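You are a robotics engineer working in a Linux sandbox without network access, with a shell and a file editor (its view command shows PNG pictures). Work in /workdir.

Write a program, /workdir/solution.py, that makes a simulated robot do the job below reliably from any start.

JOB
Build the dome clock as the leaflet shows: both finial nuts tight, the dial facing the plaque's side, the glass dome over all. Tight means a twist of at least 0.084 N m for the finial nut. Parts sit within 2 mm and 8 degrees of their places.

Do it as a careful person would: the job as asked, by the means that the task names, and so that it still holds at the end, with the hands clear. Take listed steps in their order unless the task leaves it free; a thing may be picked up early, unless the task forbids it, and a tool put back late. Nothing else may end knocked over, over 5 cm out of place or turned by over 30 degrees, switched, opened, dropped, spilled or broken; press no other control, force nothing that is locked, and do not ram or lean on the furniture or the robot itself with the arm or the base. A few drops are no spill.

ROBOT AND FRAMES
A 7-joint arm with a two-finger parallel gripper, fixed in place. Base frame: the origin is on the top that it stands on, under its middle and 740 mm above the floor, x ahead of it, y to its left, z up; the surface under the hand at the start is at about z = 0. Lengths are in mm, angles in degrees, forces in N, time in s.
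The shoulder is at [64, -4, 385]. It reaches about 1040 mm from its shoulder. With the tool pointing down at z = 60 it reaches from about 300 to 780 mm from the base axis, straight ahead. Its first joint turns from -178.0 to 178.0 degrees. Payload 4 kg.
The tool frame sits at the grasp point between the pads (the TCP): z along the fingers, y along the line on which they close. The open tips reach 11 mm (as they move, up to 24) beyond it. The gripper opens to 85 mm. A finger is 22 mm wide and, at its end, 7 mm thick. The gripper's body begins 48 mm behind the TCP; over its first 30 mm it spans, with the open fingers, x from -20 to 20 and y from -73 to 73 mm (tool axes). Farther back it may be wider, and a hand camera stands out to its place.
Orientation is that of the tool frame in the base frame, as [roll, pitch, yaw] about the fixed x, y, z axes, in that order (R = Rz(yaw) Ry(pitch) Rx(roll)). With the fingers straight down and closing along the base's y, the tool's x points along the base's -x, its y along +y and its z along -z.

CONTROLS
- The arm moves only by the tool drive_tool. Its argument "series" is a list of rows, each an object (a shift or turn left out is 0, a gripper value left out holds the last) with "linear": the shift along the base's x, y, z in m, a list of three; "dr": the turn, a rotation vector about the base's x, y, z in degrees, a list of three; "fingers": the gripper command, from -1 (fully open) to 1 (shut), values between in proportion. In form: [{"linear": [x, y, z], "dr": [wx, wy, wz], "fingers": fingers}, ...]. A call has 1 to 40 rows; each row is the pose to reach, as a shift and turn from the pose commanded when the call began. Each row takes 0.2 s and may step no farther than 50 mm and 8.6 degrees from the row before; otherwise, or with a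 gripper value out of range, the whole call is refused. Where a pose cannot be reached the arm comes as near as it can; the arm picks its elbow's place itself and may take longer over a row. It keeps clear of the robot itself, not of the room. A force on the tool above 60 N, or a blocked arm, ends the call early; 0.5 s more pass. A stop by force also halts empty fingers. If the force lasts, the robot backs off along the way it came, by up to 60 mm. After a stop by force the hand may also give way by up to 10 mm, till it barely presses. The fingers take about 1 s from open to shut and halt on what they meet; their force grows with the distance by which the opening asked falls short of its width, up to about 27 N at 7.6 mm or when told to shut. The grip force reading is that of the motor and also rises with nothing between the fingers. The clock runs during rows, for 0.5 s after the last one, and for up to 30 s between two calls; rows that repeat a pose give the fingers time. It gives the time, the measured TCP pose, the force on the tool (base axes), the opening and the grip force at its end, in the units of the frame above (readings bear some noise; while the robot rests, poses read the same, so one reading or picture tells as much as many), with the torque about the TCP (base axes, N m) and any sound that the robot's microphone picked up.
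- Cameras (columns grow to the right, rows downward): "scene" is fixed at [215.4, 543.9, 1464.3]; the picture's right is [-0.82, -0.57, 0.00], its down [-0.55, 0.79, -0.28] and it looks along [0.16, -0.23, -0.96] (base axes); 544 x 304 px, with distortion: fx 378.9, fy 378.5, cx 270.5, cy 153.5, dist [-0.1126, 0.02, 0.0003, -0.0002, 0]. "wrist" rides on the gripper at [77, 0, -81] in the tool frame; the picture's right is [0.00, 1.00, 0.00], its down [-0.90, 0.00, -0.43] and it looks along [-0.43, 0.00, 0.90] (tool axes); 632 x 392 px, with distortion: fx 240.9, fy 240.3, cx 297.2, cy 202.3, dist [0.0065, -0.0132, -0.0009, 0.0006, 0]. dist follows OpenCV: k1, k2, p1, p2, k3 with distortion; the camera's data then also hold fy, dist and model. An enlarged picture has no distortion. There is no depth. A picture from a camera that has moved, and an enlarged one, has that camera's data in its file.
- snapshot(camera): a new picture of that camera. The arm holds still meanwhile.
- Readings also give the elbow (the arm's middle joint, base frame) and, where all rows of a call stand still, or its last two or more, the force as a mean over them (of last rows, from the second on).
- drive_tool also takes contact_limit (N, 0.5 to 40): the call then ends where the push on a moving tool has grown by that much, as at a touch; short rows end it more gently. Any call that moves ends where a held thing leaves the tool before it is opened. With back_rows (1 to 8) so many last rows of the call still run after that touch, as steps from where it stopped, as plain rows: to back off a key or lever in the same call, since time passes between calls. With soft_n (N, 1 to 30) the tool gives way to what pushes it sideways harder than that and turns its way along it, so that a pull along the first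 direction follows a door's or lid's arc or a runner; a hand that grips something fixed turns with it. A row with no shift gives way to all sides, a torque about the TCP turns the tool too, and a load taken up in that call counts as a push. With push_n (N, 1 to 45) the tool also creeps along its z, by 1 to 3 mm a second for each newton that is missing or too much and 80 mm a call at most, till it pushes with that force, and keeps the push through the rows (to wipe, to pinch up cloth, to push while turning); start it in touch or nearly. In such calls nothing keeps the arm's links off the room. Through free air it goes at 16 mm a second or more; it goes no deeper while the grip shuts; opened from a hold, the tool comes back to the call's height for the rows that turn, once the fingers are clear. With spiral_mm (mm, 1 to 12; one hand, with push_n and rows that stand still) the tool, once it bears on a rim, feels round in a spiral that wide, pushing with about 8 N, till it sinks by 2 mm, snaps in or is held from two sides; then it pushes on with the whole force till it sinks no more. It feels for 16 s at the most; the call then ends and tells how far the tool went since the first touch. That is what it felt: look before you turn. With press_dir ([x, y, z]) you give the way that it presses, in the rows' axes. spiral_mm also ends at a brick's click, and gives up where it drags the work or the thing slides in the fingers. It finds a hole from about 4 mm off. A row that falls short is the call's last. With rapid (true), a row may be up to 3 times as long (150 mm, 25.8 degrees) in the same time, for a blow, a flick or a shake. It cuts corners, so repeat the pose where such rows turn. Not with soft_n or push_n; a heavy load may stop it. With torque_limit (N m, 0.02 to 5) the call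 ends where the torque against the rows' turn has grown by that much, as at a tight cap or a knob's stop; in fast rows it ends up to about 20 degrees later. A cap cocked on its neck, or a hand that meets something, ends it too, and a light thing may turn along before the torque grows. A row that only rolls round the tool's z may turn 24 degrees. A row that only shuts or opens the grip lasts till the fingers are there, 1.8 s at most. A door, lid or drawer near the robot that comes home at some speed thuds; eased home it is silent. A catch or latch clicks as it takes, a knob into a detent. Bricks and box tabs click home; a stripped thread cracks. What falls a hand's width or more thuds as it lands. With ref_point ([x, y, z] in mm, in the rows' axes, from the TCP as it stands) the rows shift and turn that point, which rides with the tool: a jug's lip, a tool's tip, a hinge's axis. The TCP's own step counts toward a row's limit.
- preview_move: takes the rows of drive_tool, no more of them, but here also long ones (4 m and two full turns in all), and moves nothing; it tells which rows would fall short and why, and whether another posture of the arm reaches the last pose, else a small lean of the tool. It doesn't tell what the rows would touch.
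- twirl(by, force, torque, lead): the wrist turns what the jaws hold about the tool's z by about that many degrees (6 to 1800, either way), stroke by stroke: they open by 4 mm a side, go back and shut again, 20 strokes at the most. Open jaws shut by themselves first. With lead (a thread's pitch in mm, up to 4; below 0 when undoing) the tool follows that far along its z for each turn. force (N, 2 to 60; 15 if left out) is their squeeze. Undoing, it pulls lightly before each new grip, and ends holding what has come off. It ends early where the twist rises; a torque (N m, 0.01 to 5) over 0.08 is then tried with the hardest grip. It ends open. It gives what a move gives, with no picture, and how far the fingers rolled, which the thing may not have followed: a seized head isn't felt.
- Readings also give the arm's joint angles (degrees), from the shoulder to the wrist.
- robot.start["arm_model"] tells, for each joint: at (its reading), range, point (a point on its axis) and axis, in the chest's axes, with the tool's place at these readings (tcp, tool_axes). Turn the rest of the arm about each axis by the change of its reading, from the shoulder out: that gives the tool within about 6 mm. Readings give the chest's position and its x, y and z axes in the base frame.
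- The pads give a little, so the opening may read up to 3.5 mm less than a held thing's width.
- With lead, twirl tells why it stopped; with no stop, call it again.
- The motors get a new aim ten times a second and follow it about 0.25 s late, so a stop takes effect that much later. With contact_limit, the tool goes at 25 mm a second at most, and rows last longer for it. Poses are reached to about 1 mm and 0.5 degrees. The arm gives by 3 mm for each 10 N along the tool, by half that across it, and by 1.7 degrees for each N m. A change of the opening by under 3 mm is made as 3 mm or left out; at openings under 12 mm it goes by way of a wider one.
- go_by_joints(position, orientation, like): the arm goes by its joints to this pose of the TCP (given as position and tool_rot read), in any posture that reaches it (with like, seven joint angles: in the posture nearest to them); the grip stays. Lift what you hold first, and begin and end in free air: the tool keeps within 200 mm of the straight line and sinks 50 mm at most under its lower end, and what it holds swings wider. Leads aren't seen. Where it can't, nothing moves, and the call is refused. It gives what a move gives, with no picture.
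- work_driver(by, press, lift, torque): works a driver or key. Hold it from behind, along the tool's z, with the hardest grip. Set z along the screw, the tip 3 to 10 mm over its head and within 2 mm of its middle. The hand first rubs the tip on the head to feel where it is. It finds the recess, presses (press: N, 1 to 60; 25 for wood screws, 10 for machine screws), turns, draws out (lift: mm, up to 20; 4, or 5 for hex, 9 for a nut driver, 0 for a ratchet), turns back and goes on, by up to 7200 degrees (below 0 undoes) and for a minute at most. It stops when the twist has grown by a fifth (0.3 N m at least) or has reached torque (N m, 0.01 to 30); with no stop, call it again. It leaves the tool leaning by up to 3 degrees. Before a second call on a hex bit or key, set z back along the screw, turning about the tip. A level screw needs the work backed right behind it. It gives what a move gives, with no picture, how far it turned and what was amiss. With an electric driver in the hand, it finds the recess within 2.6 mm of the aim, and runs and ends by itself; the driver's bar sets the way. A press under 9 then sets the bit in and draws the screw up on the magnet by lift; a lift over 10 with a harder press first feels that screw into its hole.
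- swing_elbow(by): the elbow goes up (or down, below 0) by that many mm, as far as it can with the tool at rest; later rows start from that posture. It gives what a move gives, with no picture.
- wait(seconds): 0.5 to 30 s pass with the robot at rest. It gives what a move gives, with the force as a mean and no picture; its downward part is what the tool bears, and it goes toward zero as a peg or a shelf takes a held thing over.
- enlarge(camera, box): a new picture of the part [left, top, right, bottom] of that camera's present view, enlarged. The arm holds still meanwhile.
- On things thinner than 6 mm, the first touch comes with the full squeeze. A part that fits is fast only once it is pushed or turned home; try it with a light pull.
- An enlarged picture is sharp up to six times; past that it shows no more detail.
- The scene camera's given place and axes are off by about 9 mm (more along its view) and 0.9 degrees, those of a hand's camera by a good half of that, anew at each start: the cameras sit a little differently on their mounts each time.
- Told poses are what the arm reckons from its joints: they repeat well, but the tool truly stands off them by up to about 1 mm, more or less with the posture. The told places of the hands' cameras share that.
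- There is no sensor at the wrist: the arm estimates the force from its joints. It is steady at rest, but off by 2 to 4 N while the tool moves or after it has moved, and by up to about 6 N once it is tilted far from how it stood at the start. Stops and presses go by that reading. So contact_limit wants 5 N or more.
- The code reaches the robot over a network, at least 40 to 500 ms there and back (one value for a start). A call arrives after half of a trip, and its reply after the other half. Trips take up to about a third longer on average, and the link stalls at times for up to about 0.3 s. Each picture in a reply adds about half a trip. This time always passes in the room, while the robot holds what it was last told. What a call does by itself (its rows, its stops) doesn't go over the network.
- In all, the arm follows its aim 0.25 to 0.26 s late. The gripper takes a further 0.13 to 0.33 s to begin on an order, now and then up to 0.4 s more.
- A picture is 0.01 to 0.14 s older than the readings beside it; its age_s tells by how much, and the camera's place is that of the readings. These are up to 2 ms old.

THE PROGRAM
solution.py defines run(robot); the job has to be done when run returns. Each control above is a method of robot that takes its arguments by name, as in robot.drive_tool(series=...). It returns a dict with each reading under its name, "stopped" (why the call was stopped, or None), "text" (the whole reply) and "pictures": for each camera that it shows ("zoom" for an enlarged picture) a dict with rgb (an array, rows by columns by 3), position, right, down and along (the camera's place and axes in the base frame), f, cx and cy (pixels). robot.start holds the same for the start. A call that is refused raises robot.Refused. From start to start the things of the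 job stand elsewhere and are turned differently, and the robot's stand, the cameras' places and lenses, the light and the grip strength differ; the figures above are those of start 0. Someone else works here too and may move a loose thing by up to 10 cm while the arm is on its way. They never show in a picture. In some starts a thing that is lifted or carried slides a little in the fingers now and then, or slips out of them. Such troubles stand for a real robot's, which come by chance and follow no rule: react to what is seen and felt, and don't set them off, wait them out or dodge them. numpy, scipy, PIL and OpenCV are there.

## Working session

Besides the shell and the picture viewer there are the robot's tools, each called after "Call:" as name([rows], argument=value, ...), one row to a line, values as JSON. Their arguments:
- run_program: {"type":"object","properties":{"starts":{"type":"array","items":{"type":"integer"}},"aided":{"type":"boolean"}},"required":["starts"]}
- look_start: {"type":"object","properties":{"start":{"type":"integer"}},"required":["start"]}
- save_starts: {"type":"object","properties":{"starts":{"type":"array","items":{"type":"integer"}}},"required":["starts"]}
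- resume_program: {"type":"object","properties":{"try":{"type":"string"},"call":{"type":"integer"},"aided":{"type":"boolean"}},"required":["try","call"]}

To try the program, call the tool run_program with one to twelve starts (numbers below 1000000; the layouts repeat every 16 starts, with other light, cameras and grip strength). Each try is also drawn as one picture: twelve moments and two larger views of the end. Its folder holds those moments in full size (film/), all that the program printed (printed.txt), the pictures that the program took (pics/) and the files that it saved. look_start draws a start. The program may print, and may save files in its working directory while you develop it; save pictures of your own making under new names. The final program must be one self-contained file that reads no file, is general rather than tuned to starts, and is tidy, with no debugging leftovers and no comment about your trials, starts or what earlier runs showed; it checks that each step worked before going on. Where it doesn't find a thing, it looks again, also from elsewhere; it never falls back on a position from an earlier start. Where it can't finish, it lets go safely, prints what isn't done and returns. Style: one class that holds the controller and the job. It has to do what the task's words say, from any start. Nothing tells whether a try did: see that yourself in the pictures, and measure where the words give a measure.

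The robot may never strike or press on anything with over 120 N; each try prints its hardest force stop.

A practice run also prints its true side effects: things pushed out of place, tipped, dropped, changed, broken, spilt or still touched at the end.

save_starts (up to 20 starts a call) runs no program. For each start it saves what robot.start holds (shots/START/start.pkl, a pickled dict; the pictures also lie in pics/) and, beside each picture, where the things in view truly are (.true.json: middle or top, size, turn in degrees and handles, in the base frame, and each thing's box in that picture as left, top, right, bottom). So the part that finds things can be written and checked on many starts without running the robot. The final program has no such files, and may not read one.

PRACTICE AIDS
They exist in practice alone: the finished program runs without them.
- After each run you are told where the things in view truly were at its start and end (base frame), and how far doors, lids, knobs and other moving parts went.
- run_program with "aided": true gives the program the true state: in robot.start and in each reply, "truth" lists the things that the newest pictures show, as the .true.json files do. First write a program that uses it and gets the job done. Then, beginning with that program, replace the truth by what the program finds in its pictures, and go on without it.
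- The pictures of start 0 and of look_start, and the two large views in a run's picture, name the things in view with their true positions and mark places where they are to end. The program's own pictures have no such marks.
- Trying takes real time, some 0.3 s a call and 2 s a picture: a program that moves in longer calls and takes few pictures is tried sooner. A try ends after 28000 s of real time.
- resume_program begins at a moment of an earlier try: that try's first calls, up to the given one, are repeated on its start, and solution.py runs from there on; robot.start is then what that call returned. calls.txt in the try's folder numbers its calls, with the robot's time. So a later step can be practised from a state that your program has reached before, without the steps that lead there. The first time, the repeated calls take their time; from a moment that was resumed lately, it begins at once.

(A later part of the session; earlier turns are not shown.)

View /workdir/pics/t.png

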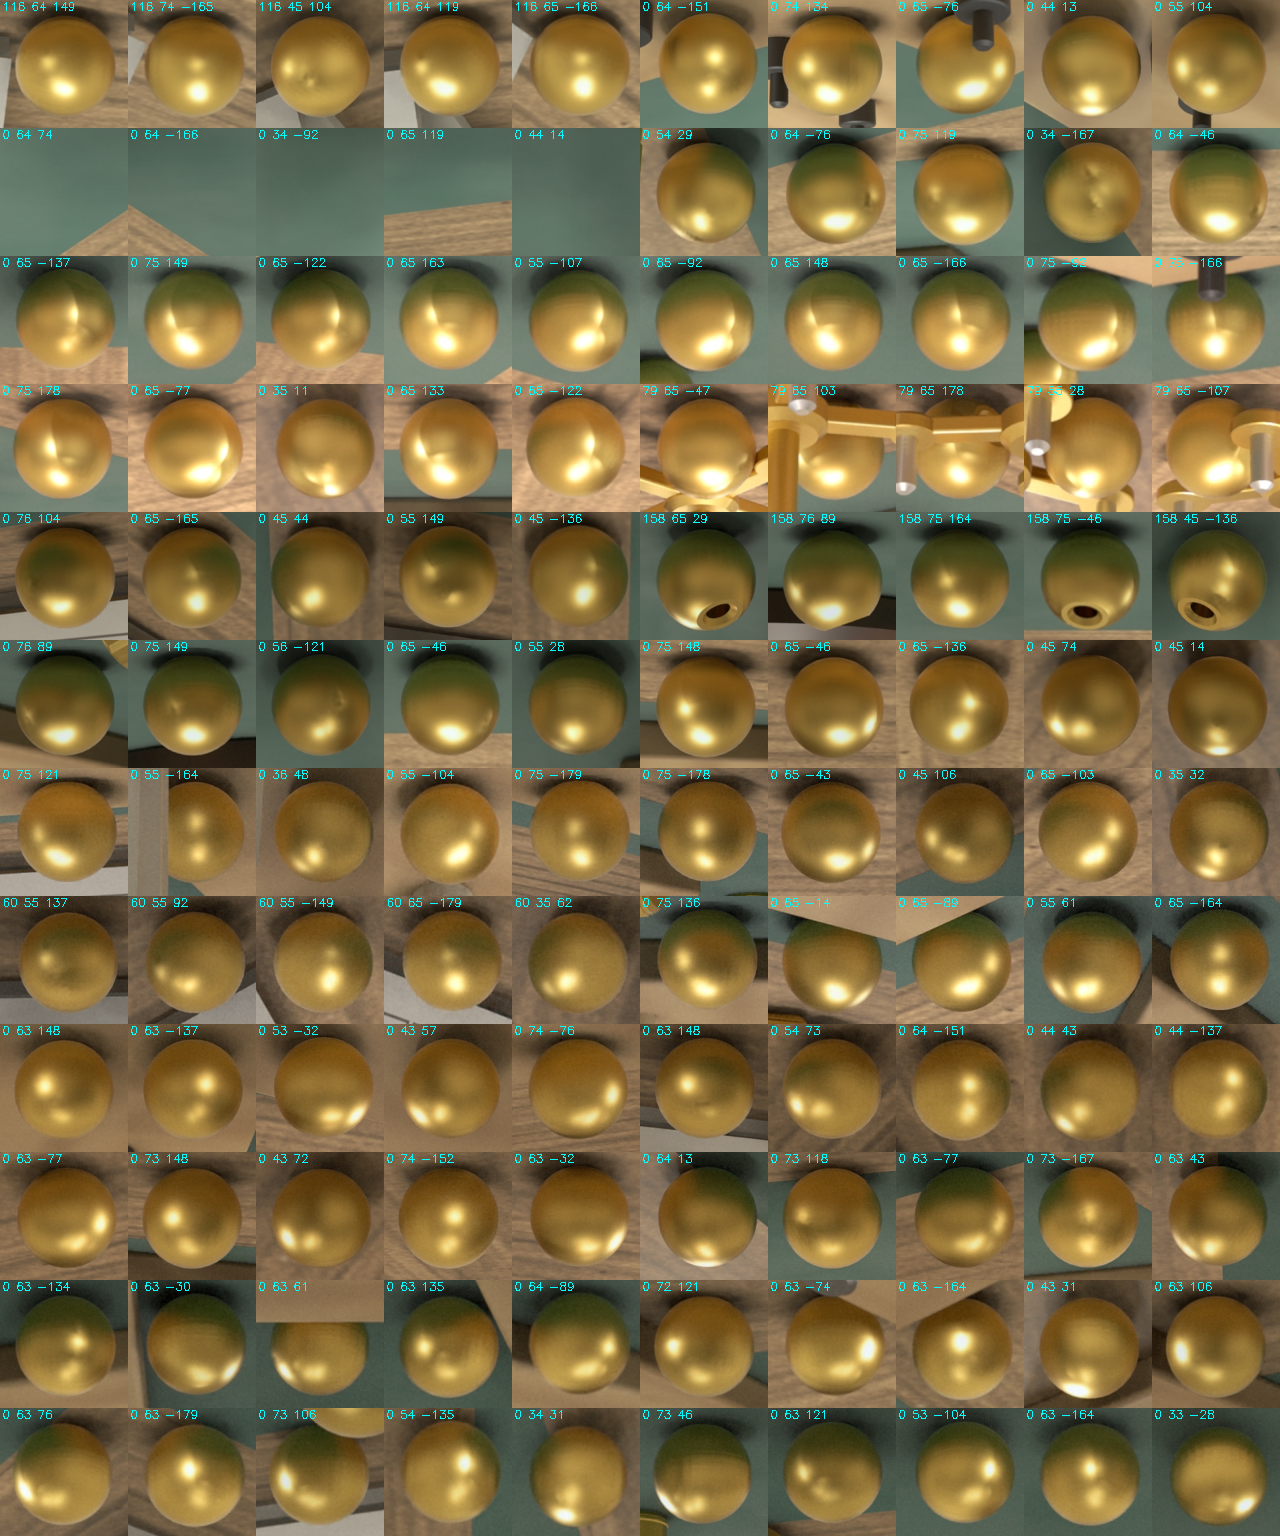

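```bash
cd /workdir && cat dev/p1.py && cat dev/p2.py
```

```text
"""Builds the dome clock of the leaflet with a 7-joint arm, a parallel gripper and a hand camera.

Every part has a small solid model. The models are fitted to the edges in enlarged pictures, on the
table, in the fingers and on the clock, and the same models keep the hand clear of its surroundings.
Lengths are in mm and angles in degrees; a pose is a 4 x 4 matrix in the robot's base frame.
"""
from functools import lru_cache
from itertools import combinations, product
from types import SimpleNamespace as Record

import cv2
import numpy as np
import scipy.fft
from scipy import ndimage
from scipy.spatial import ConvexHull
from scipy.spatial.distance import cdist
from scipy.spatial.transform import Rotation

X, Y, Z = np.eye(3)


# ---------------------------------------------------------------------------------------- poses

def unit(v):
    return np.asarray(v, float) / max(np.linalg.norm(v), 1e-12)


def shift(*v):
    """The pose that only translates, by a vector or by three numbers."""
    T = np.eye(4)
    T[:3, 3] = np.ravel(v)
    return T


def turn(axis, degrees=None):
    """The pose that only rotates, about an axis or by a rotation vector in degrees."""
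    T = np.eye(4)
    vector = np.radians(axis) if degrees is None else unit(axis) * np.radians(degrees)
    T[:3, :3] = cv2.Rodrigues(np.asarray(vector, float))[0]
    return T


def frame(x, z, origin=(0, 0, 0)):
    """The pose with this z axis and an x axis as near to the given one as can be."""
    T = shift(origin)
    z = unit(z)
    y = unit(np.cross(z, x))
    T[:3, :3] = np.column_stack([np.cross(y, z), y, z])
    return T


def swing(a, b):
    """The smallest rotation that takes direction a to direction b."""
    axis = np.cross(a, b)
    return turn(axis if np.linalg.norm(axis) > 1e-9 else np.cross(a, [0.6, 0.7, 0.4]), angle(a, b))


def inverse(T):
    U = np.eye(4)
    U[:3, :3] = T[:3, :3].T
    U[:3, 3] = -T[:3, :3].T @ T[:3, 3]
    return U


def placed(T, origin):
    """T with its origin put elsewhere."""
    return shift(np.asarray(origin, float) - T[:3, 3]) @ T


def carry(T, points):
    return np.asarray(points, float) @ T[:3, :3].T + T[:3, 3]


def twist(A, B):
    """The rotation vector, in degrees, that turns pose A into pose B."""
    return Rotation.from_matrix(B[:3, :3] @ A[:3, :3].T).as_rotvec(degrees=True)


def angle(a, b):
    return np.degrees(np.arccos(np.clip(unit(a) @ unit(b), -1, 1)))


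def bearing(v):
    return np.degrees(np.arctan2(v[1], v[0]))


def heading(degrees):
    return turn(Z, degrees)[:3, 0]


def wrap(degrees, period=360):
    return (degrees + period / 2) % period - period / 2


def pointing(towards, lean=0, origin=(0, 0, 0)):
    """The tool pointing down with its camera towards a bearing; a positive lean raises the camera."""
    return frame(heading(towards), -Z, origin) @ turn(Y, lean)


# --------------------------------------------------------------------------------- solid models

def lathe(*profile, at=np.eye(4), sides=36):
    """The corners of a convex solid of revolution with the profile (radius, height), ..."""
    a = np.arange(sides) * 2 * np.pi / sides
    grown = 1 + (np.pi / sides) ** 2 / 3
    return carry(at, [(r * grown * np.cos(t), r * grown * np.sin(t), z) for r, z in profile for t in a])


def bevelled(radius, low, high, bevel, **where):
    return lathe((radius - bevel, low), (radius, low + bevel), (radius, high - bevel), (radius - bevel, high), **where)


def prism(outline, low, high, at=np.eye(4)):
    return carry(at, [(x, y, z) for x, y in outline for z in (low, high)])


def block(x0, x1, y0, y1, z0, z1, at=np.eye(4)):
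    return prism([(x0, y0), (x1, y0), (x1, y1), (x0, y1)], z0, z1, at)


def bore(at, radius, bevel=0.0, owner=0):
    """The rims of a hole that opens along the z axis of a pose, as (start, end, normal, owner) edges."""
    a = np.arange(25) * 2 * np.pi / 24
    out = np.column_stack([np.cos(a), np.sin(a), 0 * a])
    rims = [(out * (radius + bevel), np.tile(Z, (25, 1)))]
    if bevel:
        rims.append((out * radius - Z * bevel, (Z - out) / np.sqrt(2)))
    return [(carry(at, p[:-1]), carry(at, p[1:]), n[:-1] @ at[:3, :3].T, owner) for p, n in rims]


def window(at, x, y):
    """The rim of a rectangular opening, given by half its sides, as edges like those of a bore."""
    corners = carry(at, [(x, y, 0), (-x, y, 0), (-x, -y, 0), (x, -y, 0)])
    return [(corners, np.roll(corners, 1, axis=0), np.tile(at[:3, 2], (4, 1)), 0)]


def model(solids, bores=(), glass=(), grain=2.5):
    """A model made of convex solids: their faces, their edges and points spread over their surface."""
    hulls, edges, cloud = [], [], []
    for index, corners in enumerate([*solids, *glass]):
        hull = ConvexHull(corners)
        normals = hull.equations[:, :3]
        face, side = np.nonzero(hull.neighbors > np.arange(len(normals))[:, None])
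        other = hull.neighbors[face, side]
        bend = np.sum(normals[face] * normals[other], axis=1)
        ends = [corners[hull.simplices[face, (side + k) % 3]] for k in (1, 2)]
        real = bend < 0.99999
        edges.append((ends[0][real], ends[1][real], normals[face][real], normals[other][real],
                      bend[real] < 0.95, np.full(real.sum(), index)))
        low, high = corners.min(axis=0), corners.max(axis=0)
        hulls.append(Record(corners=corners[hull.vertices], planes=np.unique(hull.equations.round(5), axis=0),
                            low=low, high=high, middle=(low + high) / 2, radius=np.linalg.norm(high - low) / 2,
                            opaque=index < len(solids)))
        triangles = corners[hull.simplices]
        steps = np.ceil(np.linalg.norm(triangles - np.roll(triangles, 1, axis=1), axis=2).max(axis=1) / grain)
        for n in np.unique(steps).astype(int):
            i, j = np.triu_indices(n + 1)
            cloud.append((np.column_stack([i, j - i, n - j]) / n @ triangles[steps == n]).reshape(-1, 3))
    for a, b, normal, owner in (rim for hole in bores for rim in hole):
        edges.append((a, b, normal, normal, np.ones(len(a), bool), np.full(len(a), owner)))
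    a, b, left, right, sharp, owner = (np.concatenate(column) for column in zip(*edges))
    cloud = np.concatenate(cloud)
    cloud = cloud[np.unique(np.floor(cloud / grain) @ [1, 1e3, 1e6], return_index=True)[1]]
    corners = np.concatenate([hull.corners for hull in hulls])
    middle = (corners.min(axis=0) + corners.max(axis=0)) / 2
    return Record(hulls=hulls, a=a, b=b, left=left, right=right, sharp=sharp, owner=owner, cloud=cloud,
                  corners=corners, middle=middle, radius=np.linalg.norm(corners - middle, axis=1).max())


def hidden(points, eye, shape, T=np.eye(4), margin=0.0, owner=None):
    """Which of the points a model at pose T hides from the eye."""
    back = inverse(T)
    points, eye = carry(back, points), carry(back, eye)
    rays = eye - points
    covered = np.zeros(len(points), bool)
    length = np.sum(rays * rays, axis=1)

    def passing(body):
        along = np.clip(np.sum((body.middle - points) * rays, axis=1) / length, 0, 1)
        return np.linalg.norm(points + rays * along[:, None] - body.middle, axis=1) < body.radius + 2 * max(margin, 0)

    for index, hull in enumerate(shape.hulls if passing(shape).any() else ()):
        near = passing(hull) & ~covered & (owner != index)
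        if hull.opaque and near.any():
            slope = rays[near] @ hull.planes[:, :3].T
            slope[np.abs(slope) < 1e-9] = 1e-9
            cut = (margin - points[near] @ hull.planes[:, :3].T - hull.planes[:, 3]) / slope
            enter = np.where(slope < 0, cut, 0).max(axis=1).clip(0, None)
            covered[near] = enter < np.where(slope > 0, cut, 1).min(axis=1).clip(None, 1)
    return covered


# ---------------------------------------------------------------------------------------- things

ROD, PIN_CIRCLE, PLATE_TOP, BOARD_TOP = 39.05, 22.0, 19.5, 9.0
OVER, FACING = turn(X, 180), turn(X, 90)
SIDES = (1, -1)


class Kind:
    """A kind of thing. Its origin lies on its axis, where it sits on the part below it.

    period: the turn about its axis that leaves it unchanged; 0 if it is round.
    holds: where the pads take it, as (height, bearing of the closing axis, width, depths of the fingertips).
    rests: the attitudes in which to look for it, as (tilt, turn about its own axis).
    paint: for those of its solids that don't have its colour, how far they differ: 0 if uncertain, -1 if plainly.
    """

    def __init__(self, name, shape, period=0, holds=(), rests=((0, 0),), colour="brass", paint=()):
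        self.name, self.shape, self.period, self.holds, self.rests = name, shape, period, holds, rests
        self.colour, self.paint = colour, dict(paint)


def tilts(*angles, spins=(0,)):
    return [(0, 0)] + [(tilt, spin) for tilt in angles for spin in spins]


def pin(radius, low, high, x=0.0, y=0.0, bevel=0.9):
    return lathe((radius, low), (radius, high - bevel), (radius - bevel, high), at=shift(x, y, 0), sides=20)


BASE = Kind("base", model(
    [lathe((64, 0), (64, 7), (58.1, 13.4), sides=72), lathe((49.3, 13.4), (49.3, 17.3), (47.75, 19.5), sides=72),
     pin(4, 19.5, 23.4), block(-17.1, 17.1, -65.7, -60, 0.6, 9)]
    + [pin(2.5, 19.5, 98.7, s * ROD, bevel=1.2) for s in SIDES]), 360, paint={0: -0.5, 4: 0, 5: 0})
CUP = Kind("guard cup", model(
    [lathe((10, 0), (10, 5)), lathe((12, 5), (12, 11.6), (11, 12.8))],
    [bore(shift(0, 0, 12.8), 2.75, 1.3, 1), bore(OVER, 4.3, 0.8)]),
    holds=[(8.3, 90, 23.5, (4.5, 3))], rests=tilts(25, 45, 68, 90, 115, 150, 180))
CARRIER = Kind("pendulum carrier", model(
    [lathe((1.7, 0), (2.5, 0.9), (2.5, 38)), lathe((7, 8), (7, 11.3), (5.5, 12.9)), pin(1.6, 51.8, 58, bevel=0.4),
     lathe((4.5, 37.8), (6.25, 39.3), (6.25, 50), (4.5, 51.8))]
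    + [carry(turn(Z, a), solid) for a in (45, 135, 225, 315) for solid in (
        block(0, PIN_CIRCLE, -2.05, 2.05, 8.1, 10.4), pin(1.8, 10.6, 19.3, PIN_CIRCLE),
        lathe((4.95, 8), (4.95, 10.6), at=shift(PIN_CIRCLE, 0, 0), sides=24))]), 90,
    holds=[(44.5, spin, 12, (7, 4)) for spin in range(0, 90, 15)], rests=tilts(22, 45, 70, 90, 112, spins=(0, 45)))
BALL = Kind("pendulum ball", model(
    [lathe(*[(8.5 * np.sin(t), 7.5 - 8.5 * np.cos(t)) for t in np.linspace(0.49, 3.07, 18)])], [bore(OVER, 2.1, 0.8)]),
    holds=[(7.5, 90, 16, (4.5, 3))])
PLINTH = Kind("column plinth", model(
    [lathe((7.25, 0), (8.8, 1.7), (8.8, 8.3), (7.25, 10))], [bore(shift(0, 0, 10), 2.8, 0.9), bore(OVER, 2.8, 0.9)]),
    holds=[(5, 90, 16.5, (3, 2))], rests=tilts(25, 46, 68, 90))
COLUMN = Kind("fluted column", model(
    [lathe((5.87, 0), (5.87, 55.9)), lathe((6.25, 2.8), (6.25, 53.1))], [bore(shift(0, 0, 55.9), 2.8), bore(OVER, 2.8)]),
    holds=[(45, 90, 12, (10, 3.5))], rests=tilts(75, 90), colour="ivory")
PLATFORM = Kind("platform", model(
    [prism([(s * (ROD + 8.05 * np.cos(t)), 8.05 * np.sin(t)) for s in SIDES for t in np.linspace(-1.31, 1.31, 11)]
           + [(s * 19.2, k * 13.05) for s in SIDES for k in SIDES], 0, 4)] + [pin(2, 4, 11.8, s * 12) for s in SIDES],
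    [bore(shift(s * ROD, 0, 2) @ T @ shift(0, 0, 2), 2.75) for s in SIDES for T in (np.eye(4), OVER)]), 180,
    holds=[(2, 90, 26, (5, 1))], rests=tilts(15, spins=(0, 90)) + [(90, 90), (150, 90)])
NUT = Kind("finial nut", model(
    [lathe((6.4, 0), (7.15, 0.8), (7.15, 10.3), (6.4, 11.1)), lathe((3, 11.1), (3, 13.3)),
     lathe((3.4, 13.3), (5, 14.2), (4.5, 17.2), (0.3, 25.3))], [bore(OVER, 2.75, 0.9)]),
    holds=[(5.5, 90, 13.5, (3.5, 4.5))], rests=tilts(65, 90, 115))
MOVEMENT = Kind("movement", model(
    [block(-22, 22, -12, 12, 0, 50), lathe((26, 13.5), (26, 16.3), at=shift(0, 0, 28.2) @ FACING, sides=48)],
    [bore(shift(s * 10, 0, 50), 1.95) for s in SIDES] + [bore(shift(s * 12, 0, 0) @ OVER, 2.25) for s in SIDES]
    + [window(shift(s * 22, 0, 26) @ turn(Y, s * 90), 16, 10.4) for s in SIDES]
    + [bore(shift(0, -16.3, 28.2) @ FACING, 24.6, owner=1)]), 360,
    holds=[(46, 0, 44, (13, 8))], rests=tilts(22, 68, 88, 110, spins=(0, 90, 180, 270)) + [(180, 0)], paint={1: -0.3})
CREST = Kind("crest", model(
    [prism([(s * x, z) for s in SIDES for x, z in ((17, 0), (17, 4.8), (6.3, 12.5))], -2.05, 2.05, FACING),
     lathe((6.5, -1.98), (6.5, 1.98), at=shift(0, 0, 13) @ FACING)]
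    + [lathe((5.05, -1.98), (5.05, 1.98), at=shift(s * 14, 0, 5) @ FACING) for s in SIDES]
    + [lathe((0.9, -6), (1.65, -5.2), (1.65, 0), at=shift(s * 10, 0, 0), sides=16) for s in SIDES],
    [bore(shift(x, 0, z) @ turn(X, s * 90) @ shift(0, 0, 2.1), r) for s in SIDES
     for x, z, r in ((0, 13, 3), (14, 5, 2), (-14, 5, 2))]), 180,
    holds=[(11, 90, 4, (5,)), (5, 0, 38, (3, 1))], rests=[(0, 0), (90, 90), (70, 90), (110, 90)])
DOME = Kind("glass dome", model(
    [lathe((5.7, 154), (5.7, 163.5)), lathe((9.6, 163.5), (10.9, 164.8), (10.9, 174.4), (8, 177.8))],
    glass=[lathe((51, 2.7), *[(51 * np.cos(t), 107 + 49 * np.sin(t)) for t in np.linspace(0, 1.45, 9)], sides=48),
           lathe((53.4, 0), (53.4, 2.7), sides=48)], grain=5), holds=[(169.5, 90, 21.5, (7,))])
LEFT_BOARD = Kind("pendulum board", model(
    [block(-94.5, 94.5, -114.5, 114.5, 0, BOARD_TOP), pin(8, 9, 21, 47, -14.5), pin(3.7, 9, 12, 64.8, -84.5)]
    + [solid for x in (-69.3, -19.3) for solid in [pin(2.3, 9, 16, x, 26)] + [
        part for y in (-34.5, -84.5) for part in (pin(4.5, 9, 15, x, y), pin(1.7, 15, 22, x, y))]], grain=3.5), 360)
RIGHT_BOARD = Kind("movement board", model(
    [block(-74.5, 74.5, -114.5, 114.5, 0, BOARD_TOP)] + [pin(2.2, 9, 16, x, -89) for x in (-45.5, 4.5)]
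    + [block(x - 3, x + 3, -38, -22, 9, 19) for x in (-27, 25)] + [pin(4, 9, 20, x, 29.7) for x in (33.3, 53.3)],
    grain=3.5), 360)
LEAFLET = Kind("leaflet", model(
    [prism([(0, 0), (0, 3.3), (151, 266), (193, 0)], -212, 212, frame(Y, X))], grain=7), 360)
STAND = Kind("stand", model(
    [lathe((120, 0), (120, 70)), block(-95, 128, -135, 220, 60, 102), lathe((62, 100), (62, 440), at=shift(60, 0, 0)),
     lathe((36, 100), (36, 700), at=shift(-50, 165, 0))], grain=8))
HOLDERS = [(LEFT_BOARD, COLUMN, shift(-45.7, 85.5, 9)), (LEFT_BOARD, COLUMN, shift(29.3, 85.5, 9)),
           (RIGHT_BOARD, PLATFORM, shift(-0.9, -29.8, 19)), (RIGHT_BOARD, CREST, shift(43.3, 29.7, 20.1))]
BOARDS = (LEFT_BOARD, RIGHT_BOARD)
STEPS = ([(CUP, shift(0, 0, 19.5)), (CARRIER, shift(0, 0, 24.3))]
         + [(BALL, turn(Z, a) @ shift(PIN_CIRCLE, 0, 34.9)) for a in (45, 225, 135, 315)]
         + [(part, shift(s * ROD, 0, z)) for part, z in ((PLINTH, 19.5), (COLUMN, 29.5)) for s in SIDES]
         + [(PLATFORM, shift(0, 0, 85.5))] + [(NUT, shift(s * ROD, 0, 89.5)) for s in SIDES]
         + [(MOVEMENT, shift(0, 0, 89.5)), (CREST, shift(0, 0, 139.5)), (DOME, shift(0, 0, 13.4))])


# --------------------------------------------------------------------------------- hand and arm

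SHOULDER = np.array([60.0, 0.0, 384.8])
UPPER_ARM, FOREARM, WRIST = 420.8, 314.3, 309.5


def fingertip(gap):
    """How far the fingertips reach beyond the TCP at an opening."""
    return np.sqrt(57.5 ** 2 - (gap / 2 - 5.7) ** 2) - 33


@lru_cache(None)
def hand(gap, whole=True):
    """The gripper in the tool frame, whole or only as far as its own camera sees it."""
    y, z = gap / 2, fingertip(gap)
    side = frame(Y, X)
    links = [([(y, z), (y + 7.5, z), (y + 7.5, z - 37.5), (y, z - 37.5)], 11),
             ([(y + 7, z - 7), (y + 13, z - 7), (y + 19, z - 35), (y + 7, z - 35)], 9),
             ([(y, z - 40), (y + 8, z - 36), (y + 17, z - 38), (y + 17, z - 50), (y + 1, z - 56)], 15),
             ([(y + 16, z - 41), (y + 31, z - 43), (y + 34, z - 52), (y / 5 + 63, z - 92), (30, -88)], 13),
             ([(y * 0.8 + 1, z * 0.75 - 51), (y * 0.8 + 14, z * 0.75 - 51), (24, -80), (5, -80)], 20)]
    solids = [prism([(s * a, b) for a, b in outline], -half, half, side) for outline, half in links for s in (1, -1)]
    solids.append(block(-20, 20, -40, 40, -80, -50))
    if whole:
        solids += [lathe((36, -74), (46, -105), (48, -355), sides=12), block(56, 108, -24, 24, -114, -70),
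                   block(0, 77, -49, 49, -192, -130), block(-64, 0, -26, 26, -143, -103)]
    return model(solids, grain=50)


def posture(T, near):
    """Joint angles, well within their ranges, that put the tool at a pose, and how awkward they are."""
    wrist = T[:3, 3] - WRIST * T[:3, 2] - SHOULDER
    span = np.linalg.norm(wrist)
    best = None, np.inf
    if not 258 < span < 726:
        return best
    elbow = np.degrees(np.arccos((span ** 2 - UPPER_ARM ** 2 - FOREARM ** 2) / (2 * UPPER_ARM * FOREARM)))
    for swivel in (0, 15, -15, 30, -30, 45, -45):
        bent = turn(Z, -swivel) @ turn(Y, elbow)
        v = UPPER_ARM * Z + FOREARM * bent[:3, 2]
        out = wrist[0] ** 2 + wrist[1] ** 2 - v[1] ** 2
        if out < 40 ** 2 or abs(swivel) > best[1]:
            continue
        first = bearing(wrist) - bearing([out ** 0.5, v[1]])
        second = bearing([wrist[2], out ** 0.5]) - bearing([v[2], v[0]])
        rest = (turn(Z, first) @ turn(Y, second) @ bent)[:3, :3].T @ T[:3, :3] * [-1, -1, 1]
        a, b = bearing(rest[:, 2]), angle(rest[:, 2], Z)
        c = bearing(((turn(Z, a) @ turn(Y, b))[:3, :3].T @ rest)[:, 0])
        for fifth, sixth, seventh in ((-a, b, -c), (180 - a, -b, 180 - c)):
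            q = wrap(np.array([first, second, swivel, elbow, fifth, sixth, seventh]))
            cost = abs(swivel) + 0.3 * abs(q[4]) + max(0, 12 - abs(q[5])) + 0.05 * np.abs(q - near).sum()
            if np.all(np.abs(q) < [160, 116, 90, 144, 150, 110, 163]) and cost < best[1]:
                best = q, cost
    return best


def room(shape, T, cloud, most):
    """The distance, up to a limit, that a model at pose T at least keeps from a cloud of points."""
    near = np.abs(cloud - carry(T, shape.middle)).max(axis=1) < shape.radius + most
    points = carry(inverse(T), cloud[near])
    for hull in shape.hulls:
        close = points[np.all((points > hull.low - most) & (points < hull.high + most), axis=1)]
        if len(close):
            most = min(most, (close @ hull.planes[:, :3].T + hull.planes[:, 3]).max(axis=1).min())
            if most <= 0:
                break
    return most


def limbs(q):
    """The elbow's and the wrist's places and the tool's pose at some joint angles."""
    elbow = shift(SHOULDER) @ turn(Z, q[0]) @ turn(Y, q[1]) @ turn(Z, -q[2]) @ shift(Z * UPPER_ARM)
    wrist = elbow @ turn(Y, q[3]) @ turn(Z, -q[4]) @ shift(Z * FOREARM)
    return elbow[:3, 3], wrist[:3, 3], wrist @ turn(Y, q[5]) @ turn(Z, 180 - q[6]) @ shift(Z * WRIST)


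def nudged(q, T):
    """Joint angles near to q that come close to a pose near to theirs."""
    for _ in range(3):
        here = limbs(q)[2]
        gaps = [np.r_[U[:3, 3] - here[:3, 3], 5 * twist(here, U)] for U in [T] + [limbs(q + e)[2] for e in np.eye(7)]]
        q = q + np.linalg.lstsq(np.vstack([np.transpose(gaps[1:]), 0.5 * np.eye(7)]), np.r_[gaps[0], np.zeros(7)])[0]
    return q


def passes(elbow, wrist, cloud):
    """Whether the forearm stays clear of a cloud of points."""
    points = cloud[cloud[:, 2] > min(elbow[2], wrist[2]) - 60] - wrist
    along = np.clip(points @ unit(elbow - wrist), 0, FOREARM)
    return not np.any(np.linalg.norm(points - along[:, None] * unit(elbow - wrist), axis=1) < 60)
```

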